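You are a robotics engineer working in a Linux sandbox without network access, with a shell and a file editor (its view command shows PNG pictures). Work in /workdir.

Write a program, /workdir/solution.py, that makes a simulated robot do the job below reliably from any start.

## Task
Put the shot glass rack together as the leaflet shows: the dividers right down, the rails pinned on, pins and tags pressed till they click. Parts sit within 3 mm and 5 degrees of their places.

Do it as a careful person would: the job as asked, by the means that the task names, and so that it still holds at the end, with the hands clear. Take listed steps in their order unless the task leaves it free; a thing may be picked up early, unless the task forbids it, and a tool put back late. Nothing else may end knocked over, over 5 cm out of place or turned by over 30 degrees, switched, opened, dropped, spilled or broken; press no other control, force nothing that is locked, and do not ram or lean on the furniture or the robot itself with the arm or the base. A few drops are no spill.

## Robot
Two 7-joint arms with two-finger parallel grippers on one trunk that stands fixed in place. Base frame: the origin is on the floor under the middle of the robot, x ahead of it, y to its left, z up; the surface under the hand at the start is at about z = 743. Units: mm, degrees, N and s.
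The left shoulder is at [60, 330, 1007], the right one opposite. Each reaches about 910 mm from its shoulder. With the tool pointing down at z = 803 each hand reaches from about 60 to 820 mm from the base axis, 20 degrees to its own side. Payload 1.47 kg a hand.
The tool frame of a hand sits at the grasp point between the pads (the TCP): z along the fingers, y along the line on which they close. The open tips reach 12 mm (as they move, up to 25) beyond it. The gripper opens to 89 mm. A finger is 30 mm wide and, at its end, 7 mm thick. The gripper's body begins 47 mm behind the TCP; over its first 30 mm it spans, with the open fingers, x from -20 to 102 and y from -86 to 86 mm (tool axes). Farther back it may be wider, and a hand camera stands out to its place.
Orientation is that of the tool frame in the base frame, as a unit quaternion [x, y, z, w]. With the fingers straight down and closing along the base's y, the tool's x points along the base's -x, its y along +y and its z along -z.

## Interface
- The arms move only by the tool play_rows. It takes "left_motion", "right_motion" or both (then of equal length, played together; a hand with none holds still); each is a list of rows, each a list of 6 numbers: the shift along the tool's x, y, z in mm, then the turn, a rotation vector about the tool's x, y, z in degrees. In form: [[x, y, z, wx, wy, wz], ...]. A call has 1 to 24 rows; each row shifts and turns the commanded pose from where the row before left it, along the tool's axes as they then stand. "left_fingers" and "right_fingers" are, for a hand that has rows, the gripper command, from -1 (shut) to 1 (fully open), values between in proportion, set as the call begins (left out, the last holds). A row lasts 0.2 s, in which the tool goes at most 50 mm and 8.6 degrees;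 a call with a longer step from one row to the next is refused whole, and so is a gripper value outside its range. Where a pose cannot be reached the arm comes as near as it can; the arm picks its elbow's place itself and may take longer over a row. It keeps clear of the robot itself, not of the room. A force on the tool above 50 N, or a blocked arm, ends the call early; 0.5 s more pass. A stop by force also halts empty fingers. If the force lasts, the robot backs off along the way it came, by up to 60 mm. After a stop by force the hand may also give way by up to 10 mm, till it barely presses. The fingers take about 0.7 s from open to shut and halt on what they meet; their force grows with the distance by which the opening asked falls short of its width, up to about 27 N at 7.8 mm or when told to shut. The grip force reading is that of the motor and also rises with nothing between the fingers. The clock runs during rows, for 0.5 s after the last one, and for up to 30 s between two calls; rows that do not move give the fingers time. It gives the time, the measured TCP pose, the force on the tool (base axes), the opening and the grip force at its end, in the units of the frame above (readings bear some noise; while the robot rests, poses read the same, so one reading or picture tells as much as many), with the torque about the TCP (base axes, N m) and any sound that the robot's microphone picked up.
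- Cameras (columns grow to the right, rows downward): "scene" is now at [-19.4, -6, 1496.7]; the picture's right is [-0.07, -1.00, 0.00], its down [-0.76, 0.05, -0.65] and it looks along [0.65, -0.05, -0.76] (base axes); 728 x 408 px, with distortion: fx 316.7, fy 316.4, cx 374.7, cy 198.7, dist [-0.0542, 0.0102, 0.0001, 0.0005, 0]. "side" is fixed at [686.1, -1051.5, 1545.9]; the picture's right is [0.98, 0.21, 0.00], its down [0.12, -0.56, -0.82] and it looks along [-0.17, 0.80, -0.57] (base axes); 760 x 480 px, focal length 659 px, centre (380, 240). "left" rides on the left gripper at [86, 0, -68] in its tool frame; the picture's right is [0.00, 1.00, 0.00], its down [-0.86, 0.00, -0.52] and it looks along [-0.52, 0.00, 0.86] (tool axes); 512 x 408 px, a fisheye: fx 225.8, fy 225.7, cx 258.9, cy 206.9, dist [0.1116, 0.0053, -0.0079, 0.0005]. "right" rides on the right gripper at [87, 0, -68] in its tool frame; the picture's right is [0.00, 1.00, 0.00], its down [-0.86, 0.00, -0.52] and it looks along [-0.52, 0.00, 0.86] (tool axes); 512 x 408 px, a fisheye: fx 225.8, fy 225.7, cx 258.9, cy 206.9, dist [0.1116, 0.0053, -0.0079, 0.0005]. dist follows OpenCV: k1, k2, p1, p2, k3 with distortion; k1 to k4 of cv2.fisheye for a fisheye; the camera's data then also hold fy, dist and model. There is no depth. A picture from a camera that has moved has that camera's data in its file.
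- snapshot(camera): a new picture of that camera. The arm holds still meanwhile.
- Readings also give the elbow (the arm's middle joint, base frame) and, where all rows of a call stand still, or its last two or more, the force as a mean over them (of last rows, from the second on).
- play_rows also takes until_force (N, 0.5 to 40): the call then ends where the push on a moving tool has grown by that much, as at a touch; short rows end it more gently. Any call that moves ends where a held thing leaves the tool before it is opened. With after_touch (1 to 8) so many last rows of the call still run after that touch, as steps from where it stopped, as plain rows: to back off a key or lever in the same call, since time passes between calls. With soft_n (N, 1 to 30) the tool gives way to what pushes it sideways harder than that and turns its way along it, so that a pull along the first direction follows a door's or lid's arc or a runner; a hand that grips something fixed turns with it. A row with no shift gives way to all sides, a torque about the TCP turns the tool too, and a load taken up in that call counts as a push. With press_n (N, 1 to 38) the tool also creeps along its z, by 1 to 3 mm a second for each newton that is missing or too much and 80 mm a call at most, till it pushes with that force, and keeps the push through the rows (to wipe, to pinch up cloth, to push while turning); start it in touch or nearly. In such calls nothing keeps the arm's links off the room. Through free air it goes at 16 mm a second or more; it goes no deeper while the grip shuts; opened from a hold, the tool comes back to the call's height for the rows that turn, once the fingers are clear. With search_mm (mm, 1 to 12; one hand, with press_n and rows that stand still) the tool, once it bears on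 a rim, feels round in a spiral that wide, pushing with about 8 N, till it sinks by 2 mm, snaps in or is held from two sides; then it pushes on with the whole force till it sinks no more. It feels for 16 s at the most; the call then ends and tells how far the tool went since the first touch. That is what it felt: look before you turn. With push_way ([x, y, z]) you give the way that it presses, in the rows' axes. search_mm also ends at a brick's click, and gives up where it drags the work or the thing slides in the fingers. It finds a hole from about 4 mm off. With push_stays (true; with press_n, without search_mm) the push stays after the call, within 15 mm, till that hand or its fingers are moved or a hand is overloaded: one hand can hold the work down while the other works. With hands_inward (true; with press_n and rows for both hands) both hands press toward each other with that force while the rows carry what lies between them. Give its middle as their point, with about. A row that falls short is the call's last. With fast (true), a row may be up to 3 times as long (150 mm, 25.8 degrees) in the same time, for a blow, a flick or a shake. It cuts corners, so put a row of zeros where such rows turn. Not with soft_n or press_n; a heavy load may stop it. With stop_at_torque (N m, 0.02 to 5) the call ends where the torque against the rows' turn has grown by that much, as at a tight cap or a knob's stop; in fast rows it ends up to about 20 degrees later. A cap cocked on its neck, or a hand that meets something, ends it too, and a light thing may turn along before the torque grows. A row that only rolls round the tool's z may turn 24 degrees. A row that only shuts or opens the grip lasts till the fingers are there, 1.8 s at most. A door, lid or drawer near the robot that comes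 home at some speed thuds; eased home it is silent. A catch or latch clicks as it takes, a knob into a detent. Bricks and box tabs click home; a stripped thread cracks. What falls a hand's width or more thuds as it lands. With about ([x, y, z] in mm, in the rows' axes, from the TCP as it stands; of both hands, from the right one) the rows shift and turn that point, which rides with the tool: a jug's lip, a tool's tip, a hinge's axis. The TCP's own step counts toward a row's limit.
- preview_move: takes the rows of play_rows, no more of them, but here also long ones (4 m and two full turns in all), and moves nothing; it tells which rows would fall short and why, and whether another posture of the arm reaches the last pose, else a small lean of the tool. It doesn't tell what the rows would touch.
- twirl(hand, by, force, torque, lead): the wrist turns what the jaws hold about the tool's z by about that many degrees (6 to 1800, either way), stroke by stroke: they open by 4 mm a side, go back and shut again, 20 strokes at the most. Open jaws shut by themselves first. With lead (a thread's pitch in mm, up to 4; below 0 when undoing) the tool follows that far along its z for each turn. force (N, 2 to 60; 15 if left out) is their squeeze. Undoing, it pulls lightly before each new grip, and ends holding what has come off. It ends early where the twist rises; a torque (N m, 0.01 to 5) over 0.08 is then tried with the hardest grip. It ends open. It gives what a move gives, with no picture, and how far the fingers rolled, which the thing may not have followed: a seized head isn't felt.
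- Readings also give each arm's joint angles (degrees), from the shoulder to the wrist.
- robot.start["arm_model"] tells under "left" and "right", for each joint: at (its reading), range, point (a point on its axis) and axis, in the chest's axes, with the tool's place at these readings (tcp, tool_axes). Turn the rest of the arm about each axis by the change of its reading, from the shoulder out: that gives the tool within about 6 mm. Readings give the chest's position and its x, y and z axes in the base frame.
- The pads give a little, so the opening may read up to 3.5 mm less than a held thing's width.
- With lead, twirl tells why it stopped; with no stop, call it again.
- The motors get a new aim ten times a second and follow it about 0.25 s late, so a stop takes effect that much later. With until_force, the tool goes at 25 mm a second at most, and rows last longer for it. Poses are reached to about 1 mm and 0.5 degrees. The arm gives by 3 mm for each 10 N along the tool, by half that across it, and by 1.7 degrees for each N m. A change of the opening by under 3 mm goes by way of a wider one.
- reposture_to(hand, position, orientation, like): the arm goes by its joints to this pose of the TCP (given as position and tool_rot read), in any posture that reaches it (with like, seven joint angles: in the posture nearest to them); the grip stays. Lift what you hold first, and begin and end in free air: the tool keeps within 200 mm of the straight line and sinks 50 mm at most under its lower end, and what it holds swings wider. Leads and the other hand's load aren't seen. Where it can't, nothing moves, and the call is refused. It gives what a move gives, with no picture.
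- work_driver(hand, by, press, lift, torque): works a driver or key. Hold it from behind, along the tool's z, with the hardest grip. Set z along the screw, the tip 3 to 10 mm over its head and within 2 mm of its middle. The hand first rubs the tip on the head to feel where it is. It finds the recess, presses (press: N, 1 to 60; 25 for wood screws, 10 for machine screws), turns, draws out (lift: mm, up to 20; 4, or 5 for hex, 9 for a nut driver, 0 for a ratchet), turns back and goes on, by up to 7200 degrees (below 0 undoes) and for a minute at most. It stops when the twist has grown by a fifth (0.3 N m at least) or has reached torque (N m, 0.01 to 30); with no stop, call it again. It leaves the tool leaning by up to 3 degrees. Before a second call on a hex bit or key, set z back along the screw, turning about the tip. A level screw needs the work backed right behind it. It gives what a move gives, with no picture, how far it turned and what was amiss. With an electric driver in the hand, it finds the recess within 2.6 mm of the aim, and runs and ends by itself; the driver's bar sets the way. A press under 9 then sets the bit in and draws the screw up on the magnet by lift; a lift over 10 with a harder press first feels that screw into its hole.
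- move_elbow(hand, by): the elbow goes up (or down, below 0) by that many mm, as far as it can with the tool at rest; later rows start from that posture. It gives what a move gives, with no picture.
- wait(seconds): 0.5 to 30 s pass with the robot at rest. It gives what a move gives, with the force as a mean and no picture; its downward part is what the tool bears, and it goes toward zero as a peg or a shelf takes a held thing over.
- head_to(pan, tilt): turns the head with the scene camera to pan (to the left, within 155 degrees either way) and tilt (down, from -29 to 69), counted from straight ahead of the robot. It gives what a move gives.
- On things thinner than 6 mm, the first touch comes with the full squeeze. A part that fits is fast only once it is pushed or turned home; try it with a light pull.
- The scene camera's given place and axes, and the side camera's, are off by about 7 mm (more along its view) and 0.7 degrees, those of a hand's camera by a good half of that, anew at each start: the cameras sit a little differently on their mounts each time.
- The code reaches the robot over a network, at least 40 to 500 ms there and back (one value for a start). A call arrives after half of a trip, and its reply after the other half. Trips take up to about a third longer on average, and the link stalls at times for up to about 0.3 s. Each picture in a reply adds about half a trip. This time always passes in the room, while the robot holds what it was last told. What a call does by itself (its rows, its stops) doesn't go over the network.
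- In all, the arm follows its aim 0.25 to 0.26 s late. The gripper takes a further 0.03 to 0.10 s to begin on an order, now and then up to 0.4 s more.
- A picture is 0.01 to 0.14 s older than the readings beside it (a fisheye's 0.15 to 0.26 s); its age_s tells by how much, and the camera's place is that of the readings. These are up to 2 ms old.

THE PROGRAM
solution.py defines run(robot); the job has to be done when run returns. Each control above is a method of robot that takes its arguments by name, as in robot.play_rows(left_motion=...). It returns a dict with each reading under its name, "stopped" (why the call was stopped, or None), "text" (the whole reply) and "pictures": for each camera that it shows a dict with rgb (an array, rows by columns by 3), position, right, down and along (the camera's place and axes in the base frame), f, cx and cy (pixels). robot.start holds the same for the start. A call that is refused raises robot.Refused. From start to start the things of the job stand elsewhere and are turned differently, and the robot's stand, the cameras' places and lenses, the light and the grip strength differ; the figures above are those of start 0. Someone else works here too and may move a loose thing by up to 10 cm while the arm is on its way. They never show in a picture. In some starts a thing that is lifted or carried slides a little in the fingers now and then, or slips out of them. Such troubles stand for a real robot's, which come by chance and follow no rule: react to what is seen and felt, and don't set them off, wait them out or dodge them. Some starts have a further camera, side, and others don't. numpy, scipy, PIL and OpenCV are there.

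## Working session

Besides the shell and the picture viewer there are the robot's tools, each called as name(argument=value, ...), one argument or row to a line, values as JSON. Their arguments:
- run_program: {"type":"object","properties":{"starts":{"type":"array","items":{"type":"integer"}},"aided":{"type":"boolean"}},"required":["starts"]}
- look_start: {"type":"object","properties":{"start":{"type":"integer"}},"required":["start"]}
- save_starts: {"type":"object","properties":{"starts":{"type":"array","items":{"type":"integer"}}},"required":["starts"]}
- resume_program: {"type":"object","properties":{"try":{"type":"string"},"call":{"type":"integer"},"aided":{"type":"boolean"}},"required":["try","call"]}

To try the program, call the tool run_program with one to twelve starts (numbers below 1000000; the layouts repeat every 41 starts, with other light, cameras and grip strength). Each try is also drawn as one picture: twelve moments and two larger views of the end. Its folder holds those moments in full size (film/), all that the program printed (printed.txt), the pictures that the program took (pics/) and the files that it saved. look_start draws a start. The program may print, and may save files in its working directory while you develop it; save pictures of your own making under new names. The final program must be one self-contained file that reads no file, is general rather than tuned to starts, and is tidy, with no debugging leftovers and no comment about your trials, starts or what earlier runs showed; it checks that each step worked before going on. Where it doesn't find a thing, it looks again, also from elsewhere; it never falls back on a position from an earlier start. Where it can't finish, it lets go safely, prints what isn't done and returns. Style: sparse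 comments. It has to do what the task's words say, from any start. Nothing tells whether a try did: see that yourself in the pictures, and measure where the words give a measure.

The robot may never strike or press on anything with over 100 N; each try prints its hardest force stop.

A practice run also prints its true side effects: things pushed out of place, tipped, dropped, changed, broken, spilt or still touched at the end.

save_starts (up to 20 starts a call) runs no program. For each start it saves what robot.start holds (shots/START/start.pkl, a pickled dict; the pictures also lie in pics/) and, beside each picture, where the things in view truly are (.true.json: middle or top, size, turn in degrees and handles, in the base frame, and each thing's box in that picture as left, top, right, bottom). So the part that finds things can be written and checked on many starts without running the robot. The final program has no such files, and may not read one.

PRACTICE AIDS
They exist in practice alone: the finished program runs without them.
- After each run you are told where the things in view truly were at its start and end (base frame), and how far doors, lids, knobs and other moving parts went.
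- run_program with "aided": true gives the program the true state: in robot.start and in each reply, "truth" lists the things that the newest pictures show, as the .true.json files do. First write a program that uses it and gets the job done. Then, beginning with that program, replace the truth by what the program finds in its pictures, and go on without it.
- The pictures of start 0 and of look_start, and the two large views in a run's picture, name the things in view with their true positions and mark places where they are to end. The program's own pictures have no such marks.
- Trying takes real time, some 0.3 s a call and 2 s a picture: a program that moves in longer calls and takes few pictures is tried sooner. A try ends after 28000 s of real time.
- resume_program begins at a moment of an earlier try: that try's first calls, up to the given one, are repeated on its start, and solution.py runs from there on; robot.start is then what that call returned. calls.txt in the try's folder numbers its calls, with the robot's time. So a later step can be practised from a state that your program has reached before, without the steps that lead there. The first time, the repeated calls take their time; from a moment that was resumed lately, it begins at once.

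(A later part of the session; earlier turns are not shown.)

```bash
cd /workdir && cat src/a_geometry.py src/b_parts.py
```

```text
"""Puts the shot glass rack together.

The rack is stood on the bench in front of the mat, where both arms reach it. Parts are found by
fitting their outlines to the hand cameras' pictures; parts that lie flat go from hand to hand so
that each is put in from straight above.
"""
import collections
import contextlib
import copy
import functools
import itertools

import cv2
import numpy as np
from scipy.spatial.transform import Rotation

X, Y, Z = np.eye(3)
HANDS = ("left", "right")
OTHER = {"left": "right", "right": "left"}
SIDE = {"left": 1.0, "right": -1.0}
MAT_Z, BENCH_Z = 743.0, 740.0


class Setback(Exception):
    """A step did not work; it may be tried again."""


class NoWay(Setback):
    """A hand cannot get to where it is wanted."""


class RackMoved(Setback):
    """The rack is no longer where it was seen."""


class Unfinished(Exception):
    """The job cannot be completed."""


def vec(*values):
    return np.array(values, float)


def unit(v):
    return v / (np.linalg.norm(v, axis=-1, keepdims=True) + 1e-12)


def turn(axis, degrees):
    return Rotation.from_rotvec(np.radians(degrees) * np.asarray(axis, float)).as_matrix()


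def turn_vector(R):
    return np.degrees(Rotation.from_matrix(R).as_rotvec())


def turn_between(a, b):
    axis = np.cross(a, b)
    if np.linalg.norm(axis) < 1e-9:
        axis = np.cross(a, X if abs(a[0]) < 0.9 else Y)
    return turn(unit(axis), angle(a, b))


def angle(a, b):
    return np.degrees(np.arccos(np.clip(unit(a) @ unit(b), -1, 1)))


def heading(v):
    return np.degrees(np.arctan2(v[1], v[0]))


def wrap(degrees):
    return (degrees + 180) % 360 - 180


def level(degrees):
    return vec(np.cos(np.radians(degrees)), np.sin(np.radians(degrees)), 0)


def at_height(p, z):
    return vec(p[0], p[1], z)


def down(yaw=0.0, pitch=0.0, roll=0.0):
    """Tool axes. At yaw 0 the camera is on the robot's side; pitch swings the fingers away from it."""
    return turn(Z, yaw) @ turn(Y, -pitch) @ turn(X, roll) @ np.diag([-1.0, 1.0, -1.0])


class Pose:
    def __init__(self, p=(0, 0, 0), R=np.eye(3)):
        self.p, self.R = np.array(p, float), np.array(R, float)

    def __call__(self, points):
        return np.asarray(points, float) @ self.R.T + self.p

    def __matmul__(self, other):
        return Pose(self(other.p), self.R @ other.R)

    def local(self, points):
        return (np.asarray(points, float) - self.p) @ self.R

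    def inverse(self):
        return Pose(-self.p @ self.R, self.R.T)

    def shifted(self, by):
        return Pose(self.p + by, self.R)

    def nudged(self, step):
        """Shift (mm) and turn (degrees) in the pose's own axes."""
        return self @ Pose(step[:3], Rotation.from_rotvec(np.radians(step[3:])).as_matrix())

    def offset_to(self, other):
        return np.r_[self.local(other.p), turn_vector(self.R.T @ other.R)]

    @property
    def yaw(self):
        return heading(self.R[:, 0])


def flat(p, yaw=0.0):
    return Pose(p, turn(Z, yaw))


class Box:
    def __init__(self, pose, half):
        self.pose, self.half = pose, np.array(half, float)

    @staticmethod
    def span(x, y, z):
        limits = np.sort(np.array([x, y, z], float))
        return Box(Pose(limits.mean(1)), (limits[:, 1] - limits[:, 0]) / 2)

    def moved(self, pose):
        return Box(pose @ self.pose, self.half)

    def corners(self):
        return self.pose(np.array(list(itertools.product((-1, 1), repeat=3))) * self.half)

    def skin(self, spacing):
        axes = [np.linspace(-h, h, int(np.ceil(2 * h / spacing)) + 1) for h in self.half]
        points = np.stack(np.meshgrid(*axes), -1).reshape(-1, 3)
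        return self.pose(points[(np.abs(points) > self.half - 1e-6).any(1)])

    def distance(self, points):
        d = np.abs(self.pose.local(points)) - self.half
        return np.linalg.norm(np.maximum(d, 0), axis=-1) + np.minimum(d.max(-1), 0)

    def hides(self, eye, points, margin=0.0):
        start, rays = self.pose.local(eye), (points - eye) @ self.pose.R
        rays = np.where(np.abs(rays) < 1e-9, 1e-9, rays)
        a, b = (-self.half - margin - start) / rays, (self.half + margin - start) / rays
        enter, leave = np.minimum(a, b).max(-1), np.maximum(a, b).min(-1)
        short = 1 - (2.0 + 2 * margin) / np.linalg.norm(rays, axis=-1)
        return (enter < leave) & (leave > 0) & (enter < short)


def tip_reach(gap):
    """How far the finger tips stand out beyond the TCP at this opening."""
    return float(np.interp(gap, [0, 9, 18, 31, 44, 67, 89], [24.6, 25.1, 25.1, 24.8, 23.8, 19.6, 12.2]))


def finger_boxes(gap):
    """Of each finger: the pad, the rib on its back, the knuckle and the links."""
    g, tip = gap / 2, tip_reach(gap)
    boxes = []
    for s in (-1, 1):
        boxes += [Box.span((-15, 15), (s * g, s * (g + 7.2)), (tip - 40, tip)),
                  Box.span((-8, 8), (s * (g + 7.2), s * (g + 14)), (tip - 40, tip - 7.5)),
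                  Box.span((-17, 17), (s * g, s * (g + 22)), (tip - 62, tip - 40)),
                  Box.span((-17, 17), (s * g, s * max(g + 42, 62)), (-75, tip - 56))]
    return boxes


HAND_BODY = [Box.span((-24, 45), (-58, 58), (-150, -47)), Box.span((45, 112), (-24, 24), (-110, -47)),
             Box.span((-48, 48), (-48, 48), (-300, -110))]
JAW_SHADOW = Box.span((-15, 15), (-7, 7), (-15, 25))
CAMERA_AT, CAMERA_WAY = vec(86, 0, -68), unit(vec(-0.52, 0, 0.86))


def skin_of(boxes, spacing):
    return np.concatenate([box.skin(spacing) for box in boxes])


def clearance(points, boxes):
    low, high = points.reshape(-1, 3).min(0), points.reshape(-1, 3).max(0)
    near = [box for box in boxes if box.distance((low + high) / 2) < np.linalg.norm(high - low) / 2 + 60]
    return min([60.0] + [float(box.distance(points).min()) for box in near])


def line_marks(a, b, outward, spacing, face=Z):
    """Points along an edge of a bright face: place, way along, way off the face, and the face's normal."""
    a, b = np.array(a, float), np.array(b, float)
    n = max(1, int(round(np.linalg.norm(b - a) / spacing)))
    return np.array([[a + (b - a) * (i + 0.5) / n, unit(b - a), outward, face] for i in range(n)], float)


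def strip_marks(a, b, width, spacing):
    a, b = np.array(a, float), np.array(b, float)
    across = np.cross(unit(b - a), Z)
    return np.concatenate([line_marks(a + s * across * width / 2, b + s * across * width / 2, s * across, spacing)
                           for s in (-1, 1)])


def hole_marks(centre, radius, face=Z, count=14):
    return np.array([[centre + radius * level(a), level(a + 90), -level(a), face]
                     for a in np.arange(count) * 360 / count], float)


def rings(*profile, step=15):
    return np.array([r * level(a) + z * Z for r, z in profile for a in range(0, 360, step)])


def slab(corners, thickness):
    return np.array([(x, s * thickness / 2, z) for x, z in corners for s in (-1, 1)], float)


class Shape:
    """A kind of thing, z up as it is to end.

    boxes serve for clearance and hiding, hulls (convex pieces) for its outline, marks for its other edges.
    clues are (mask, points, weight) for the search; rests are the turns it may lie in, the usual ones first.
    """

    def __init__(self, name, colour, boxes, clues, rests, yaws, spread, hulls=(), marks=(), spacing=6.0):
        self.name, self.colour, self.boxes, self.clues = name, colour, boxes, clues
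        self.rests, self.yaws, self.spread, self.hulls, self.spacing = rests, yaws, spread, hulls, spacing
        self.marks = np.concatenate(marks) if len(marks) else np.zeros((0, 4, 3))
        self.corners = np.concatenate(hulls or [box.corners() for box in boxes])


def filled(colour, boxes, spacing, core=None):
    """Clues that a thing is of this colour and that the air round it is not."""
    if core is None:
        core = skin_of([Box(box.pose, np.maximum(box.half - 1.5, 0)) for box in boxes], spacing)
    around = skin_of([Box(box.pose, box.half + 5) for box in boxes], spacing)
    return [(colour, core, 1.0), (colour, around[np.min([box.distance(around) for box in boxes], axis=0) > 4.5], -0.8)]


class Thing:
    def __init__(self, shape, pose, quality=1.0):
        self.shape, self.pose, self.quality = shape, pose, quality

    def moved(self, pose):
        return Thing(self.shape, pose @ self.pose, self.quality)

    def boxes(self):
        return [box.moved(self.pose) for box in self.shape.boxes]


def boxes_of(things):
    return [box for thing in things for box in thing.boxes()]


RACK_L, RACK_W, RACK_H, WALL, FLOOR, GRID = 124.0, 94.0, 60.0, 4.0, 5.0, 15.0
POST_X, POST_Y = 115.0, 85.0
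MAT_X, MAT_Y = 154.0, 344.5
PLATE_H, RAIL_H, PIN_H, TAG_H = 27.0, 6.0, 18.5, 12.5
LEAFLET = (4, 212, 166)


def border(x, y, z, spacing):
    ends = [(-x, -y, z), (x, -y, z), (x, y, z), (-x, y, z)]
    return np.concatenate([line_marks(a, b, np.cross(Z, unit(np.subtract(b, a))), spacing)
                           for a, b in zip(ends, ends[1:] + ends[:1])])


def mat_shape():
    """The mat with the fittings that stand on it, the leaflet behind it, and the next kit."""
    boxes = [Box(Pose((268, y, 128), turn(Y, 36)), LEAFLET) for y in (0, -720)]
    boxes += [Box.span((-129, -100), (-710, -401), (0, 22)), Box.span((-55, 17), (-535, -458), (0, 18))]
    boxes += [Box.span((-128, 58), (-299.5, -269.5), (0, 26)), Box.span((205, 360), (-150, 150), (-3, 45)),
              Box.span((-MAT_X, MAT_X), (-MAT_Y, MAT_Y), (-3, 0))]
    boxes += [Box.span((85, 125), (y - 2, y + 2), (0, 18)) for y in (-274.5, -316.5)]
    boxes += [Box.span((x - 5, x + 5), (161, 334), (0, 17)) for x in (-50, 50)]
    clues = [("dark", border(MAT_X - 5 * s, MAT_Y - 5 * s, 0, 15)[:, 0], s) for s in (1, -1)]
    block = [strip_marks((-124, -284.5, 26), (54, -284.5, 26), 30, 6), strip_marks((-35, -296, 26), (-35, -273, 26), 186, 2)]
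    return Shape("mat", "grey", boxes, clues, [[np.eye(3)]], np.arange(-6, 6.1, 0.5), (5, 5, 0.1, 0.02, 0.02, 1),
                 marks=[border(MAT_X, MAT_Y, 0, 12)] + block)


def rack_shape(with_floor):
    marks, boxes = [], []
    for s in (-1, 1):
        x, y = s * (RACK_L - WALL / 2), s * (RACK_W - WALL / 2)
        marks += [strip_marks((-104, y, RACK_H), (104, y, RACK_H), WALL, 6),
                  strip_marks((x, -74, RACK_H), (x, 74, RACK_H), WALL, 5)]
        marks += [hole_marks(vec(s * POST_X, t * POST_Y, RACK_H), 4.5) for t in (-1, 1)]
        boxes += [Box.span((-RACK_L, RACK_L), (y - 2, y + 2), (0, RACK_H)),
                  Box.span((x - 2, x + 2), (-RACK_W, RACK_W), (0, RACK_H))]
        boxes += [Box(Pose((s * POST_X, t * POST_Y, RACK_H / 2)), (7, 7, RACK_H / 2)) for t in (-1, 1)]
    boxes.append(Box.span((-RACK_L, RACK_L), (-RACK_W, RACK_W), (0, FLOOR)))
    if with_floor:
        marks += [strip_marks((i * GRID, -5 * GRID, FLOOR), (i * GRID, 5 * GRID, FLOOR), 3.6, GRID) for i in range(-6, 7)]
        marks += [strip_marks((-7 * GRID, i * GRID, FLOOR), (7 * GRID, i * GRID, FLOOR), 3.6, GRID) for i in range(-4, 5)]
    clues = [("rim", border(RACK_L - inset, RACK_W - inset, RACK_H, 9)[:, 0], weight) for inset, weight in ((2, 1), (7, -0.8))]
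    return Shape("rack", "grey", boxes, clues, [[np.eye(3)]], np.arange(0, 180, 1.5), (5, 5, 1.5, 0.5, 0.5, 3), marks=marks)


def divider_shape(name, colour, half, slots, slots_up):
    h, s = PLATE_H, 1 if slots_up else -1

    def piece(left, right, z):
        low, high = sorted((0, z))
        corners = [(left, low), (left, high), (right, low), (right, high)]
        return slab([(x - 4 * np.sign(x) * (abs(x) == half and level_z == -h), level_z) for x, level_z in corners], 3)

    cuts = [-half] + [x + side for x in slots for side in (-2, 2)] + [half]
    teeth = list(zip(cuts[::2], cuts[1::2]))
    hulls = [piece(-half, half, -s * h)] + [piece(a, b, s * h) for a, b in teeth]
    marks = [strip_marks((a + 4, 0, h), (b - 4, 0, h), 3, 6) for a, b in (teeth if slots_up else [(-half, half)])]
    boxes = [Box(Pose(), (half, 1.5, h))]
    clues = filled(colour, boxes, 14) + [("ridge", line_marks((-half, 0, h), (half, 0, h), Y, 6)[:, 0], 0.5)]
    rests = [[np.eye(3)], [turn(X, 90)], [turn(X, tilt) for tilt in (15, 30, 45, 60)]]
    return Shape(name, colour, boxes, clues, rests, np.arange(0, 360, 1.5), (5, 4, 3, 4, 2, 2), hulls, marks)


def rail_shape():
    body = Box(Pose(), (RACK_L, 9.5, RAIL_H))
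    marks = [hole_marks(vec(s * POST_X, 0, t * RAIL_H), 4.5, t * Z) for s in (-1, 1) for t in (-1, 1)]
    return Shape("rail", "green", [body], filled("green", [body], 12), [[np.eye(3)], [turn(X, 90)]],
                 np.arange(0, 180, 1.5), (5, 4, 3, 0.7, 2, 2), [body.corners()], marks, 5)


def pin_shape():
    boxes = [Box.span((-8, 8), (-8, 8), (6.5, PIN_H)), Box.span((-3.6, 3.6), (-3.6, 3.6), (-PIN_H, 6.5))]
    hulls = [rings((9, 6.5), (9, PIN_H - 2), (7, PIN_H)), rings((4, 6.5), (4, 5 - PIN_H), (1.5, -PIN_H))]
    core = np.concatenate([rings((7, 8), (7, 16), step=45), rings(*[(2, z) for z in range(-16, 6, 4)], step=90)])
    return Shape("pin", "red", boxes, filled("red", boxes, 5, core), [[turn(X, tilt) for tilt in (0, 30, 60, 77, 90, 180)]],
                 np.arange(0, 360, 12), (4, 4, 4, 12, 12, 0.1), hulls, spacing=2)


def tag_shape():
    cap = Box.span((-15, 15), (-5, 5), (2.5, TAG_H))
    legs = [Box.span((-15, 15), (2.2 * s, 5 * s), (-TAG_H, 2.5)) for s in (-1, 1)]
    boxes = [Box(Pose(), (15, 5, TAG_H))]
    return Shape("tag", "yellow", boxes, filled("yellow", boxes, 5), [[np.eye(3), turn(X, 90), turn(Y, 90)]],
                 np.arange(0, 180, 9), (4, 4, 4, 8, 8, 8), [box.corners() for box in [cap] + legs], spacing=2)


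MAT, RACK, RACK_WITH_FLOOR = mat_shape(), rack_shape(False), rack_shape(True)
LONG = divider_shape("long divider", "cream", 119.5, (-60, 0, 60), True)
SHORT = divider_shape("short divider", "blue", 89.5, (-30, 30), False)
RAIL, PIN, TAG = rail_shape(), pin_shape(), tag_shape()
BENCH = Box.span((150, 1200), (-1200, 1200), (600, BENCH_Z))
```

```bash
cd /workdir && cat src/f_plans.py
```

```text
FIT, PASS, MOVE, HOPELESS = 0.0, 3.0, 7.0, 19.0


def tool_axes(ahead, closing):
    return np.array([np.cross(closing, ahead), closing, ahead], float).T


class Grip:
    """A way to hold a thing, in its own axes: where the tips go, the way the fingers point and close.

    It serves to FIT the thing, to PASS it to the other hand, or only to MOVE it to a better place.
    The tips may stay higher by slack and come down to air above the ground; the fingers may lean by leeway.
    """

    def __init__(self, use, tips, ahead, closing, width, cost=0.0, slack=2.0, air=1.2, leeway=47):
        self.use, self.tips, self.ahead, self.closing = use, vec(*tips), ahead, closing
        self.width, self.cost, self.slack, self.air, self.leeway = width, cost, slack, air, leeway


def plate_grips(on_top, across):
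    return ([Grip(FIT, (x, 0, 7), -Z, Y, 3, x / 60) for x in on_top]
            + [Grip(PASS, (x, 0, -7), Z, Y, 3) for x in on_top]
            + [Grip(PASS, (x, 2, 0), Y, Z, 54, slack=3, air=-0.5) for x in across])


def end_grips():
    """Pinches of a pin from head to tip, for where it lies along a wall."""
    for skew, aside in itertools.product(range(-24, 25, 6), range(-12, 13, 2)):
        R, tip = turn(X, skew), PIN_H * np.sin(np.radians(skew))
        if abs(aside - tip) < 13.5 and abs(aside + tip) < 16 and (abs(aside) > 5 or not aside):
            cost = 1 + abs(skew) / 20 + (abs(aside - tip) / 10) ** 3
            yield Grip(MOVE, 7 * X + aside * R @ Y, X, R @ Z, 37, cost, 3.5, 0.5, 14)


GRIPS = {
    LONG: plate_grips((0, 30, 60, 90), (-30, 30)),
    SHORT: plate_grips((0, 60), (0, -60, 60)),
    RAIL: [Grip(FIT, (x, 0, -2), -Z, Y, 19, x / 60) for x in (0, 25, 50, 75, 100)] + [Grip(PASS, (30, 4, 0), Y, Z, 12)],
    PIN: [Grip(FIT, (0, 0, 9), -Z, Y, 18, leeway=8), Grip(PASS, (0, 0, 0), Z, Y, 8, 1)]
    + [Grip(PASS, (6, 0, z), X, Y, 8, cost, 8) for z, cost in ((-13.5, 0), (-17, 0.7), (-21, 2.5))]
    + [Grip(MOVE, (6, 0, z), X, Y, 18, 0, 3.5) for z in (12, 22)] + list(end_grips()),
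    TAG: [Grip(FIT, (0, 0, 1), -Z, Y, 10), Grip(FIT, (0, 0, 7.5), -Z, Y, 10, 2.5, leeway=16),
          Grip(FIT, (0, 0, 4), -Z, X, 30, 2), Grip(PASS, (0, 0, 0), Z, Y, 10),
          Grip(PASS, (0, 4, -14), Y, X, 30, 0, 3.5), Grip(PASS, (5, 0, -14), X, Y, 10),
          Grip(MOVE, (0, 4, 0), Y, X, 30, 0, 5.5), Grip(MOVE, (0, 4, 0), Y, Z, 25, 0, 5.5)],
    RACK: [Grip(FIT, (RACK_L - WALL / 2, 0, 30), -Z, X, WALL)],
}


def symmetries(shape):
    turns = [turn(Z, by) for by in range(0, 360, 30 if shape is PIN else 180)]
    return [Pose(R=R) for R in turns + ([R @ turn(X, 180) for R in turns] if shape is RAIL else [])]


@functools.cache
def hand_skin(gap):
    boxes = finger_boxes(gap)
    return np.concatenate([skin_of(boxes[0::4] + boxes[1::4], 4.5), skin_of(boxes[2::4] + boxes[3::4], 11),
                           skin_of(HAND_BODY, 20)])


def off_the_bench(tool):
    return all(tool(box.corners())[:, 2].min() > MAT_Z + 6 for box in HAND_BODY)


def tightness(room):
    return np.inf if room < -1.5 else 4 * np.exp(-room / 2.5)


class Hold:
    """A planned grasp: the thing as it will lie in the fingers, and the tool's pose and opening."""

    def __init__(self, hand, thing, load, use, width, pose, cost, touches=False):
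        self.hand, self.thing, self.load, self.use = hand, thing, load, use
        self.width, self.pose, self.cost, self.touches = width, pose, cost, touches
        self.gap = self.aside = None

    def likeness(self, other):
        """What it costs to resemble a grasp that has failed."""
        near = np.linalg.norm(self.pose.p - other.pose.p)
        alike = near < 25 and self.width == other.width and abs(self.pose.R[:, 1] @ other.pose.R[:, 1]) > 0.95
        return alike * (2 + 2.5 * (near < 9))


def grasp_poses(pose, grip, ground):
    """Tool poses for the grip on a thing at this pose, what they cost, and whether the tips go down to the ground."""
    closing, ahead = pose.R @ grip.closing, pose.R @ grip.ahead
    if grip.use == MOVE and abs(closing[2]) < 0.4:
        closing = unit(at_height(closing, 0))
    plumb = unit(closing * closing[2] - Z)
    ways = [turn(closing, lean) @ plumb for lean in (0, -15, 15, -30, 30, -45, 45)]
    for way in ways + [ahead] * int(grip.use != MOVE and angle(ahead, plumb) > 3):
        off, lean = angle(way, ahead), angle(way, -Z)
        if off > grip.leeway or lean > 50:
            continue
        R, tips = tool_axes(way, closing), pose(grip.tips)
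        rim = vec(*itertools.product(range(-15, 16, 5), (-grip.width / 2 - 12, grip.width / 2 + 12), [0])) @ R.T

        def too_low(tips):
            return (ground(tips + rim) + grip.air - (tips + rim)[:, 2]).max()

        if too_low(tips) > 0 and abs(R[2, 0]) > 0.2 and grip.use == MOVE and grip.leeway > 20:
            tips = tips + R[:, 0] * np.clip(too_low(tips) / R[2, 0], -9, 9)
        short = too_low(tips)
        if short < grip.slack:
            tool = Pose(tips + max(short, 0) * Z - tip_reach(grip.width) * way, R)
            cost = off / 25 + lean / 30 + max(short, 0) / 5
            yield from ((tool @ Pose(R=turn(Z, by)), cost, short > -1) for by in (0, 180))


def swivels(shape, pose):
    """How a thing may come to lie as the jaws shut on it: pose, cost, and the best use that it leaves."""
    yield pose, 0, FIT
    if shape is TAG:
        yield from ((Pose(pose.p, turn(Z, by) @ pose.R), 2.2, MOVE) for by in (-22, 22))
    if shape in (LONG, SHORT) and 12 < angle(pose.R[:, 2], Z) < 42:
        yield flat(at_height(pose(20 * Z), pose(-PLATE_H * Z)[2] + PLATE_H), pose.yaw), 1, FIT


def holds_on(thing, hands, ground):
    """All grasps of a lying thing that these hands reach."""
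    shape, lying, sames = thing.shape, thing.pose, symmetries(thing.shape)
    if shape is PIN and abs(lying.R[2, 2]) < 0.8:
        lying, sames = Pose(lying.p, tool_axes(lying.R[:, 2], unit(np.cross(Z, lying.R[:, 2])))), sames[::6]
    for (pose, extra, best_use), grip, same in itertools.product(swivels(shape, lying), GRIPS[shape], sames):
        use = max(best_use, grip.use)
        for (tool, cost, touches), hand in itertools.product(grasp_poses(pose @ same, grip, ground), hands):
            cost += use + grip.cost + extra + strain(hand, tool)
            if np.isfinite(cost):
                yield Hold(hand, thing, Thing(shape, tool.inverse() @ pose), use, grip.width, tool, cost, touches)


@functools.cache
def jaw_path(width):
    """Points that the pads pass through on their last 5 mm to a thing of this width."""
    sides = [s * (width / 2 + d) for s in (-1, 1) for d in np.arange(-0.5, 5.1, 1.1)]
    return vec(*itertools.product(np.linspace(-15, 15, 13), sides, tip_reach(width) - np.arange(0, 21, 4)))


def open_for(hold, boxes):
    """Chooses the opening, and a sidestep to come down clear of a wall; gives the cost of the hand's tightness."""
    if hold.thing.shape is PIN and hold.use == PASS:
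        x, _, z = hold.load.pose(np.outer(np.arange(-13, 7), Z)).T
        between_pads = (np.abs(x) < 14) & (z < tip_reach(hold.width) - 1.5)
        if between_pads.sum() < 6 or clearance(hand_skin(hold.width), hold.load.boxes()) < -1.2:
            return np.inf
    near = [box for box in boxes if box.distance(hold.pose.p) < 260]
    shutting = clearance(hold.pose(jaw_path(hold.width)), near)
    if shutting < -1 or not off_the_bench(hold.pose):
        return np.inf
    own, options = hold.thing.boxes() * (hold.thing.shape is not RACK), [(np.inf, 0, 0)]
    for spare, narrowness in ((16, 0), (10, 0.5), (5, 2)):
        points = hand_skin(hold.width + spare)
        there = clearance(hold.pose(points), near)
        for aside in (0, -3.5, 3.5)[:3 * (there > -1.5) if there < 3 else 1]:
            room = min(clearance(hold.pose(points + vec(aside, 0, -back)), near) for back in (0, 25))
            cost = narrowness + tightness(room) + (aside != 0) * (0.5 + max(0, -there))
            options.append((cost + 3 * (clearance(hold.pose(points + aside * X), own) < 0.5), hold.width + spare, aside))
        if min(options)[0] < 1:
            break
    cost, hold.gap, hold.aside = min(options)
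    return cost + 2 * max(0, 1 - shutting)


def shoving_poses(part, ahead, floor):
    """Costs and poses of the shut hand just behind the part, whose skin is given, with its tips above the floor."""
    across, middle = np.cross(Z, ahead), part.mean(0)
    for by, lean, air in itertools.product(range(0, 360, 90), (0, -38, 38), (3, 6)):
        R = turn(across, lean) @ down(heading(ahead) + by)
        fingers = hand_skin(0)[hand_skin(0)[:, 2] > -15] @ R.T
        height = floor + air - fingers[:, 2].min()
        low = fingers[fingers[:, 2] + height < part[:, 2].max() - 1]
        for share in (0, -0.4, 0.4, -0.8, 0.8) if len(low) and off_the_bench(Pose(height * Z, R)) else ():
            wide = 15 if by % 180 else 7.2
            abreast = np.abs((part - middle) @ across - share * wide) < wide + 3
            behind = ((part[abreast] - middle) @ ahead).min() - (low @ ahead).max() - 5
            place = at_height(middle + share * wide * across + behind * ahead, height)
            yield abs(share) + abs(lean) / 40 + air / 3 - wide / 15, Pose(place, R)


def shoves(thing, hands, boxes, ground):
    """Straight pushes that bring a hemmed-in part into the open: cost, hand, first and last pose."""
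    middle, part = thing.pose.p, skin_of(thing.boxes(), 4)
    handles = thing.pose([(-100, 0, 0), (100, 0, 0)] if thing.shape is RAIL else [(0, 0, 0)])
    fingers = hand_skin(0)[hand_skin(0)[:, 2] > -15]
    boxes = [box for box in boxes if box.distance(handles).min() < 140]
    for way, length in itertools.product(range(0, 360, 180 if thing.shape is RAIL else 15), (35, 55, 75)):
        ahead = level(way + thing.pose.yaw * (thing.shape is RAIL))
        path = np.linspace(0, length, length // 7)[:, None, None] * ahead
        floor = ground(middle + np.outer((-35, 0, length + 20), ahead))
        opening = max(clearance(handle + length * ahead, boxes) for handle in handles)
        effort = tightness(clearance(part + path, boxes) + 2) + max(0, 36 - opening) / 3 + floor[2] - floor[1]
        effort += length / 50 * (1 + max(0, ahead[0]))
        for cost, first in shoving_poses(part, ahead, floor.max()) if effort < 8 else ():
            last = first.shifted((length + 5) * ahead)
            effort_of_arm, hand = min((strain(hand, first) + strain(hand, last), hand) for hand in hands)
            cost += effort + effort_of_arm
            if cost < 13:
                cost += tightness(clearance(first(fingers) + path, boxes) - 1)
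            if cost < 13:
                yield cost, hand, first, last


def seats(hand, load, place, gap, boxes):
    """Costs and tool poses that bring the load to this place, the best first."""
    found = []
    for same in symmetries(load.shape):
        tool = place @ same @ load.pose.inverse()
        if tool.R[2, 2] < -0.65:
            cost = strain(hand, tool) + strain(hand, tool.shifted(80 * Z)) + abs(wrist_roll(hand, tool)) / 300
            if np.isfinite(cost):
                found.append((cost + tightness(clearance(tool(hand_skin(gap)), boxes)) / 2, same))
    return sorted([seat for seat in found if np.isfinite(seat[0])], key=lambda seat: seat[0])


def takings(load, gap, least):
    """Grasps to fit it with, for the other hand, of a load in a tool frame: cost, width and tool pose."""
    giver = finger_boxes(gap) + HAND_BODY
    for grip, same, by in itertools.product(GRIPS[load.shape], symmetries(load.shape), (0, 180)):
        if grip.use == FIT and not (load.shape is PIN and by):
            tips = grip.tips + (load.shape is TAG) * vec(0, 0, 4 - grip.tips[2])
            taker = load.pose @ same @ Pose(tips - tip_reach(grip.width) * grip.ahead,
                                            tool_axes(grip.ahead, grip.closing) @ turn(Z, by))
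            points = hand_skin(grip.width + 14)
            room = min(clearance(taker(points), giver), clearance(taker(points[points[:, 2] < -25]), giver) - 8)
            if room > least:
                yield grip.cost + tightness(room), grip.width, taker


def meetings(hand, load, gap, least, place, boxes):
    """Where to pass a load on: cost, the giver's pose, the taker's grip width and its pose in the giver's frame."""
    found = []
    points = np.r_[skin_of(load.boxes() + HAND_BODY, 40)]
    for cost, width, taker in takings(load, gap, least):
        facing = turn_between(unit(Z - taker.R[:, 2]), -SIDE[hand] * Y)
        middle = facing @ (Z + taker.R[:, 2])
        plumb = np.degrees(np.arctan2(middle[0], -middle[2]))
        for spin, yaw in itertools.product(range(-180, 180, 30), (0, -25, 25)):
            R = turn(Z, yaw) @ turn(Y, plumb + spin) @ facing
            leans = angle(R[:, 2], -Z), angle(R @ taker.R[:, 2], -Z)
            giver = Pose(place - R @ load.pose.p + 2.8 * max(0, max(leans) - 45) * Z, R)
            if max(leans) < 100:
                found.append((cost + sum(leans) / 60 + abs(yaw) / 50 + strain(hand, giver)
                              + strain(OTHER[hand], giver @ taker), giver, width, taker))
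    for cost, giver, width, taker in sorted(found, key=lambda meeting: meeting[0]):
        if np.isfinite(cost) and min(clearance(giver(points), boxes),
                                     clearance((giver @ taker)(skin_of(HAND_BODY, 40)), boxes)) > 20:
            yield cost, giver, width, taker


def arm_line(hand, tool):
    return np.linspace(shoulder(hand), tool(vec(0, 0, -270)), 12)


def vantages(hand, now, points, hiding, other):
    """Poses, the best first, from which the hand sees the points from another side than the other hand."""
    found, target = [], points.mean(0)
    seen_from = unit(at_height(other(CAMERA_AT) - target, 0))
    poses = [viewpoint(target, yaw, distance, pitch) for yaw in range(0, 360, 20)
             for distance, pitch in ((215, 25), (245, 32), (270, 20))]
    for pose in [now] * int(angle(target - now(CAMERA_AT), now.R @ CAMERA_WAY) < 35) + poses:
        eye = pose(CAMERA_AT)
        arms_apart = np.linalg.norm(arm_line(hand, pose)[:, None] - arm_line(OTHER[hand], other), axis=-1).min()
        cost = (strain(hand, pose) + 3 * abs(unit(at_height(eye - target, 0)) @ seen_from) ** 2
                + np.linalg.norm(eye - target) / 60 + max(0, 260 - arms_apart) / 25 + 0.7 * (pose is not now)
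                + max(0, angle(target - eye, pose.R @ CAMERA_WAY) - 12) / 8
                + 5 * np.mean(np.any([box.hides(eye, points, -0.3) for box in hiding], axis=0)))
        if np.isfinite(cost):
            found.append((cost, pose))
    return [pose for _, pose in sorted(found, key=lambda vantage: vantage[0])]
```

```bash
cd /workdir && cat src/h_job.py
```

```text
class Job:
    def __init__(self, robot):
        self.arms = Arms(robot)
        self.bench = Bench(self.arms)
        self.holds = {}
        self.failed = []
        self.work_place = self.amiss = None

    def travel(self, hand, options, gap=None, make_room=True):
        return self.arms.travel(hand, options, self.bench.obstacles(), gap, make_room)

    def meeting_places(self, hand, load, gap, room):
        for z in (865, 910):
            yield from meetings(hand, load, gap, room, vec(self.bench.mat.pose.p[0] - 90, 0, z), self.bench.obstacles())

    def choose(self, things, hands, further):
        """The best grasp of any of the things; further tells what a grasp will cost later on."""
        holds = [hold for thing in things for hold in holds_on(thing, hands, self.bench.ground)]
        for hold in holds:
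            hold.cost += 10 * max(0, SURE - hold.thing.quality) + np.linalg.norm(hold.pose.p - shoulder(hold.hand)) / 200
            hold.cost += sum(hold.likeness(other) for other in self.failed)
        standing = {thing: self.bench.standing(thing) for thing in things}
        best, least = None, np.inf
        for hold in sorted(holds, key=lambda hold: hold.cost):
            for addition in (lambda: open_for(hold, standing[hold.thing]), lambda: further(hold)):
                if hold.cost < least:
                    hold.cost += addition()
            if hold.cost < least:
                best, least = hold, hold.cost
        return best

    def pick(self, hold, sure):
        """Takes the thing up; gives False if it seems to have moved, unless its place is sure."""
        arms, bench, hand, thing = self.arms, self.bench, hold.hand, hold.thing
        self.failed.append(hold)
        self.travel(hand, [[hold.pose @ Pose(-BACK * Z), hold.pose]], hold.gap)
        before = thing.pose
        if not bench.recheck(thing, arms.look(hand)) and not sure:
            self.failed.pop()
            return False
        spin = turn(Z, turn_vector(thing.pose.R @ before.R.T)[2])
        goal = Pose(at_height(thing.pose.p, before.p[2]) + spin @ (hold.pose.p - before.p), spin @ hold.pose.R)
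        arms.settle(hand, goal @ Pose((hold.aside, 0, -26)))
        deeper = 3.5 + tip_reach(hold.width) - tip_reach(hold.gap) if hold.touches else 0
        if arms.feel(hand, goal @ Pose((hold.aside, 0, -1 if hold.aside else -5)), 4, 2.5):
            if hold.aside:
                arms.feel(hand, goal @ Pose(-Z), 3, 0.7)
            arms.feel(hand, goal @ Pose(deeper * Z), 4, 1.2)
        if arms.near(hand, goal, 3.5 + deeper, 3):
            arms.grip(hand, 0)
        grasped = arms.pose(hand)
        if not arms.lifts(hand, hold.width):
            arms.grip(hand, hold.gap)
            arms.withdraw(hand)
            bench.seek(thing.shape, thing.pose.p)
            raise Setback(f"the grasp missed the {thing.shape.name}")
        self.failed.pop()
        bench.things.remove(thing)
        short = grasped.local(goal.p) * vec(1, 0, 1)
        arms.held[hand], self.holds[hand] = hold.load.moved(Pose(short)), hold
        arms.move(hand, grasped.shifted(32 * Z), 8)
        if thing is not bench.rack:
            arms.withdraw(hand, 35)
        return True

    def shove(self, thing, hands):
        """Pushes a part out of a tight spot; tells whether there was a way to."""
        arms, bench = self.arms, self.bench
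        plans = list(shoves(thing, hands, bench.standing(thing), bench.ground)) if thing.shape in (RAIL, PIN, TAG) else []
        for _, hand, first, last in sorted(plans, key=lambda plan: plan[0])[:3]:
            with contextlib.suppress(NoWay):
                self.travel(hand, [[first.shifted(BACK * Z), first, last]], 0)
                arms.grip(hand, 0)
                arms.settle(hand, first.shifted(28 * Z))
                if arms.feel(hand, first, 4, 2.5):
                    arms.feel(hand, last, 6, 2.5)
                arms.withdraw(hand)
                return True
        return False

    def fetch(self, shape, hands, further, things=None):
        """Picks up one of these things, or else any of this shape; gives the hand that has it."""
        doubted = []
        for _ in range(5):
            if not self.bench.loose(shape):
                self.bench.hunt(shape)
            choice = [thing for thing in things or () if thing in self.bench.things] or self.bench.loose(shape)
            hold = self.choose(choice, hands, further)
            thing = hold.thing if hold else min(choice, key=lambda thing: thing.quality)
            sure = any(np.linalg.norm(thing.pose.p - place) < 3 for place in doubted)
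            doubted.append(thing.pose.p)
            hemmed_in = not hold or hold.cost > HOPELESS
            if not (hemmed_in and (not sure or self.shove(thing, hands))) and hold and self.pick(hold, sure):
                return hold.hand
            self.bench.seek(shape, thing.pose.p)
        raise Setback(f"the {shape.name} cannot be grasped where it was seen")

    def put_down(self, hand, tools):
        """Lowers the load till it rests, at the first of these tool poses that is in reach."""
        arms = self.arms
        tool = tools[self.travel(hand, [[tool.shifted(35 * Z), tool] for tool in tools])]
        if arms.feel(hand, tool.shifted(8 * Z), 4, 4):
            arms.feel(hand, tool.shifted(-14 * Z), 4, 1.5)
        thing = arms.held[hand].moved(arms.pose(hand))
        arms.let_go(hand)
        arms.withdraw(hand, 70)
        return thing

    def lay_aside(self, hand):
        bench, load, options = self.bench, self.arms.held[hand], []
        boxes = bench.standing() + (Thing(RACK, self.work_place).boxes() if self.work_place else [])
        points = np.r_[skin_of(load.boxes(), 15), skin_of(finger_boxes(40), 25)]
        for x, y, yaw in itertools.product(range(-270, 60, 30), range(-330, 331, 30), (0, 90)):
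            R = turn(Z, yaw * SIDE[hand]) @ self.holds[hand].pose.R
            tool = Pose(bench.mat.pose((x, y, 0)) - R @ load.pose.p, R)
            corners = tool(load.pose(load.shape.corners))
            tool = tool.shifted((bench.ground(corners) - corners[:, 2]).max() * Z)
            on_edge = abs(x + MAT_X) < np.ptp(corners[:, 0]) / 2 + 30
            cost = strain(hand, tool) + np.hypot(x + 70, y - 40 * SIDE[hand]) / 100 + 3 * on_edge
            if np.isfinite(cost) and corners[:, 0].min() > 300:
                options.append((cost + (50 - min(clearance(tool(points), boxes), 50)) / 3, tool))
        thing = self.put_down(hand, [tool for _, tool in sorted(options, key=lambda option: option[0])[:4]])
        bench.seek(thing.shape, thing.pose.p)

    def carry_rack(self):
        """Stands the rack in front of the mat, its long walls across."""
        arms, bench, rack = self.arms, self.bench, self.bench.rack
        parts = [thing for thing in bench.things if thing is not rack]

        def in_the_way(place):
            room = [Box(place, (RACK_L + 35, RACK_W + 15, 200))]
            return [thing for thing in parts if clearance(skin_of(thing.boxes(), 10), room) < 0]

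        places = [flat((bench.mat.pose.p[0] - MAT_X - RACK_W - 12, y, BENCH_Z), 90) for y in (0, 25, -25, 50, -50)]
        self.work_place = min(places, key=lambda place: len(in_the_way(place)))
        for thing in in_the_way(self.work_place):
            self.lay_aside(self.fetch(thing.shape, HANDS, lambda hold: MOVE - hold.use, [thing]))
        for thing in bench.loose(LONG):
            leans_on_rack = clearance(skin_of(thing.boxes(), 10), rack.boxes()) < 6
            if leans_on_rack and not arms.loads() and len(self.failed) < 3:
                arms.park(self.fetch(LONG, ["left"], lambda hold: 0, [thing]), bench.obstacles())

        def set_down(load):
            turned = 180 * (self.work_place.R[:, 0] @ rack.pose.R[:, 0] < 0)
            return self.work_place @ Pose(R=turn(Z, turned)) @ load.pose.inverse()

        hand = self.fetch(RACK, [hand for hand in HANDS if not arms.held[hand]],
                          lambda hold: strain(hold.hand, set_down(hold.load)) + 5 * (hold.pose.R[2, 2] > -0.99))
        try:
            pose = self.put_down(hand, [set_down(arms.held[hand])]).pose
            rack.pose = flat(at_height(pose.p, BENCH_Z), pose.yaw)
        finally:
            bench.things.append(rack)

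    def measure_load(self, hand, views):
        arms, load = self.arms, self.arms.held[hand]
        tool = arms.pose(hand)
        spread = {PIN: (2, 0.6, 1.5, 5, 5, 1), TAG: (2, 0.6, 1.5, 1, 3, 1)}.get(load.shape, (6, 0.8, 2, 1.5, 2, 0.8))
        hiding = self.bench.standing() + [JAW_SHADOW.moved(tool)] * (7 < arms.gap(hand) < 12)
        found = refit(views, load.moved(tool), hiding, spread, tool @ Pose(18 * Z), SURE)
        if found.quality < 0.5:
            raise Setback(f"the {load.shape.name} in the {hand} hand is not clear")
        arms.held[hand] = found.moved(tool.inverse())

    def pass_on(self, giver):
        arms, taker = self.arms, OTHER[giver]
        plans = list(itertools.islice(self.meeting_places(giver, arms.held[giver], arms.gap(giver), -1), 40))
        for _, pose, width, grasp in plans[::4] + plans[:1]:
            with contextlib.suppress(NoWay):
                self.travel(giver, [[pose]])
                self.travel(taker, [[pose @ grasp @ Pose(-BACK * Z), pose @ grasp]], width + 14, make_room=False)
                break
        else:
            raise Setback("the hands find no place to meet")
        grasp = arms.held[giver].pose.inverse() @ grasp
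        self.measure_load(giver, [arms.look(hand) for hand in HANDS])
        goal = arms.pose(giver) @ arms.held[giver].pose @ grasp
        arms.settle(taker, goal @ Pose(-22 * Z))
        if arms.feel(taker, goal, 4, 2.5):
            arms.settle(taker, goal)
            arms.grip(taker, 0)
        if not arms.has(taker, width):
            arms.grip(taker, width + 14)
            arms.withdraw(taker)
            raise Setback("the hand-over missed")
        arms.held[taker] = Thing(arms.held[giver].shape, grasp.inverse())
        self.holds[taker] = Hold(taker, None, arms.held[taker], FIT, width, Pose(R=down(60 * SIDE[taker])), 0)
        arms.let_go(giver)
        arms.withdraw(giver, 80)
        self.measure_load(taker, [arms.look(hand) for hand in HANDS])
        return taker

    def watch(self, hand, points):
        """Brings the other hand's camera to bear on the points; gives both cameras' views."""
        arms, other = self.arms, OTHER[hand]
        hiding = self.bench.standing() + [box.moved(arms.pose(hand)) for box in finger_boxes(arms.gap(hand)) + HAND_BODY]
        points_of_hand = skin_of(arms.body(other, 89), 25)
        poses = (pose for pose in vantages(other, arms.pose(other), points, hiding, arms.pose(hand))
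                 if clearance(pose(points_of_hand), hiding + boxes_of(arms.loads())) > 30)
        poses = list(itertools.islice(poses, 8))
        if not (poses and arms.near(other, poses[0], 1, 1) and arms.gap(other) > 80):
            with contextlib.suppress(NoWay):
                self.travel(other, [[pose] for pose in poses], 89, make_room=False)
        return [arms.look(hand), arms.look(other)]

    def insert(self, hand, slot):
        arms, bench = self.arms, self.bench

        def seat(same):
            return bench.placed(slot).pose @ same @ arms.held[hand].pose.inverse()

        ways = [same for _, same in seats(hand, arms.held[hand], bench.placed(slot).pose, arms.gap(hand) + 14, bench.standing())]
        same = ways[self.travel(hand, [[seat(same).shifted((slot.depth + 24) * Z), seat(same)] for same in ways[:4]])]
        for _ in range(2):
            expected = seat(same)
            part = arms.held[hand].moved(arms.pose(hand))
            views = self.watch(hand, np.r_[part.pose(slot.shape.clues[0][1][::5]), bench.placed(slot).pose([(0, 0, 30)])])
            bench.locate_rack(views)
            self.measure_load(hand, views)
            if np.linalg.norm(expected.offset_to(seat(same))) < 6:
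                break
            arms.settle(hand, seat(same).shifted((slot.depth + 16) * Z), 2.5)
        latched = arms.latched
        self.push_in(hand, slot, seat(same), self.rail_offset(slot, views) if slot.shape is PIN else np.zeros(3))
        arms.let_go(hand)
        arms.withdraw(hand)
        if slot.latches and arms.latched <= latched:
            self.press(hand, slot)
        self.confirm(slot, [arms.look(hand), arms.look(OTHER[hand])], arms.latched > latched)

    def push_in(self, hand, slot, goal, aside):
        """Lowers the load to the tool pose goal, entering aside of it; lifts it out again if it sticks."""
        arms, latched = self.arms, self.arms.latched

        def to_go():
            return arms.pose(hand).p[2] - goal.p[2]

        arms.settle(hand, goal.shifted(aside + (slot.depth + 4) * Z), 0.8)
        if slot.depth:
            arms.feel(hand, goal.shifted(aside + (slot.depth - 9) * Z), 6, 1.5)
            if abs(to_go() - slot.depth) < 3 and slot.shape is not PIN:
                arms.grope(hand, 9)
        if 9 < to_go() < slot.depth - 3:
            if np.linalg.norm(aside) > 0.8:
                arms.move(hand, goal.shifted(to_go() * Z), 1)
            arms.feel(hand, goal.shifted(6 * Z), 8, 3 if slot.depth > 30 else 1.5)
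        if to_go() < slot.stroke:
            arms.feel(hand, goal.shifted(-(3 + 0.3 * slot.force) * Z), slot.force, 1)
        if arms.latched <= latched and to_go() > (5 if slot.latches else 2.5):
            arms.move(hand, arms.pose(hand).shifted((slot.depth + 20 - to_go()) * Z), 6)
            raise Setback(f"the {slot.shape.name} did not go in")

    def rail_offset(self, slot, views):
        """How far the rail's hole lies beside the post's."""
        rail, *pins = (other for other in self.bench.slots if other.pose.p[1] == slot.pose.p[1])
        found, _ = self.bench.misplacement(rail, views)
        offset = at_height(found.pose((slot.pose.p[0], 0, 0)) - self.bench.placed(slot).pose.p, 0)
        far = np.linalg.norm(offset) > 15
        if (far or found.quality < FAINT) and not any(pin.done for pin in pins):
            rail.done = False
            self.arms.dropped_at.append(found.pose.p)
        if far or found.quality < 0.5:
            raise Setback("the rail is not in its place")
        return offset

    def press(self, hand, slot):
        """Presses a part home with shut fingers."""
        arms = self.arms
        top = self.bench.placed(slot).pose(slot.shape.corners[:, 2].max() * Z)
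        yaw = lean_and_yaw(arms.pose(hand).R)[1]
        tools = [Pose(top + tip_reach(0) * Z, down(yaw + by)) for by in (0, 60, -60, 120, -120)]
        tool = tools[self.travel(hand, [[tool.shifted(35 * Z), tool] for tool in tools], 0)]
        arms.grip(hand, 0)
        arms.settle(hand, tool.shifted(18 * Z))
        arms.feel(hand, tool.shifted(-(2 + 0.5 * slot.force) * Z), 1.6 * slot.force, 1)
        arms.withdraw(hand)

    def confirm(self, slot, views, clicked):
        bench = self.bench
        slot.done = True
        with contextlib.suppress(RackMoved):
            bench.locate_rack(views)
        found, sits = bench.misplacement(slot, views)
        slot.done = clicked if slot.latches else sits
        if not slot.done:
            if found.quality > CLEAR:
                bench.things.append(found)
            else:
                self.arms.dropped_at.append(found.pose.p)
            raise Setback(f"the {slot.shape.name} does not sit right")

    def look_over(self):
        """Presses down what was amiss at the last look, and checks the whole rack."""
        bench = self.bench
        for slot in self.amiss or ():
            self.press("left" if bench.placed(slot).pose.p[1] > 0 else "right", slot)
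        views = bench.look_round(bench.rack.pose.p, 250)
        bench.locate_rack(views)
        undone = self.arms.latched < sum(slot.latches for slot in bench.slots)
        # The short dividers hide the long ones, and can only be down if those are.
        self.amiss = [slot for slot in bench.slots if slot.shape is not LONG
                      and ((undone and slot.latches) or not bench.misplacement(slot, views)[1])]

    def cost_to_fit(self, hold, slot):
        """What is still to do after this grasp; one that leads nowhere serves to move the part."""
        bench, ways = self.bench, []
        if hold.use == FIT:
            ways = seats(hold.hand, hold.load, bench.placed(slot).pose, hold.width + 14, bench.standing(hold.thing))
        if hold.use == PASS:
            ways = list(itertools.islice(self.meeting_places(hold.hand, hold.load, hold.width, 1), 1))
        if ways:
            return ways[0][0] / 2
        cost, hold.use = MOVE - hold.use, MOVE
        return cost

    def fill(self):
        """Goes one step toward filling the first empty slot."""
        arms, slot = self.arms, next(slot for slot in self.bench.slots if not slot.done)
        for hand in HANDS:
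            if arms.held[hand] and arms.held[hand].shape is not slot.shape:
                self.lay_aside(hand)
        hand = next((hand for hand in HANDS if arms.held[hand]), None)
        strays = [thing for thing in self.bench.loose(slot.shape) if np.linalg.norm(thing.pose.p - self.bench.rack.pose.p) < 165]
        hand = hand or self.fetch(slot.shape, HANDS, lambda hold: self.cost_to_fit(hold, slot), strays)
        if self.holds[hand].use == MOVE:
            self.lay_aside(hand)
            return
        if self.holds[hand].use == PASS:
            hand = self.pass_on(hand)
        self.insert(hand, slot)

    def attempt(self, step, done, tries):
        """Repeats a step till done() holds; a load that fails twice running is laid down and taken anew."""
        arms, failures = self.arms, 0
        for _ in range(tries):
            if done():
                return
            try:
                if failures >= 2:
                    failures = 0
                    for hand in HANDS:
                        if arms.held[hand] and arms.held[hand].shape is not RACK:
                            self.lay_aside(hand)
                try:
                    step()
                except RackMoved:
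                    self.bench.seek_rack()
            except (Setback, arms.robot.Refused) as trouble:
                print(f"Trying again: {trouble}.")
                failures = failures + 1 if arms.loads() else 0
        if not done():
            raise Unfinished("a step keeps failing")

    def work(self):
        bench = self.bench
        self.attempt(bench.survey_rack, lambda: bench.mat is not None, 4)
        bench.survey_parts()
        self.attempt(self.carry_rack, lambda: self.work_place and np.linalg.norm(bench.rack.pose.p - self.work_place.p) < 30, 9)
        for count in range(1, len(bench.slots) + 1):
            self.attempt(self.fill, lambda: all(slot.done for slot in bench.slots[:count]), 12)
        self.attempt(self.look_over, lambda: self.amiss == [], 5)

    def finish(self):
        for hand in HANDS:
            with contextlib.suppress(Setback, self.arms.robot.Refused):
                if self.arms.held[hand]:
                    self.lay_aside(hand)
            with contextlib.suppress(Setback, self.arms.robot.Refused):
                self.arms.park(hand, self.bench.obstacles())


def run(robot):
    job = Job(robot)
    try:
        job.work()
        print("The rack is together.")
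    except Unfinished as trouble:
        left = collections.Counter(slot.shape.name for slot in job.amiss or job.bench.slots if job.amiss or not slot.done)
        names = ", ".join(f"{count} x {name}" for name, count in left.items())
        print(f"Not finished: {trouble}. Not done: {names or 'the last check'}.")
    job.finish()
```

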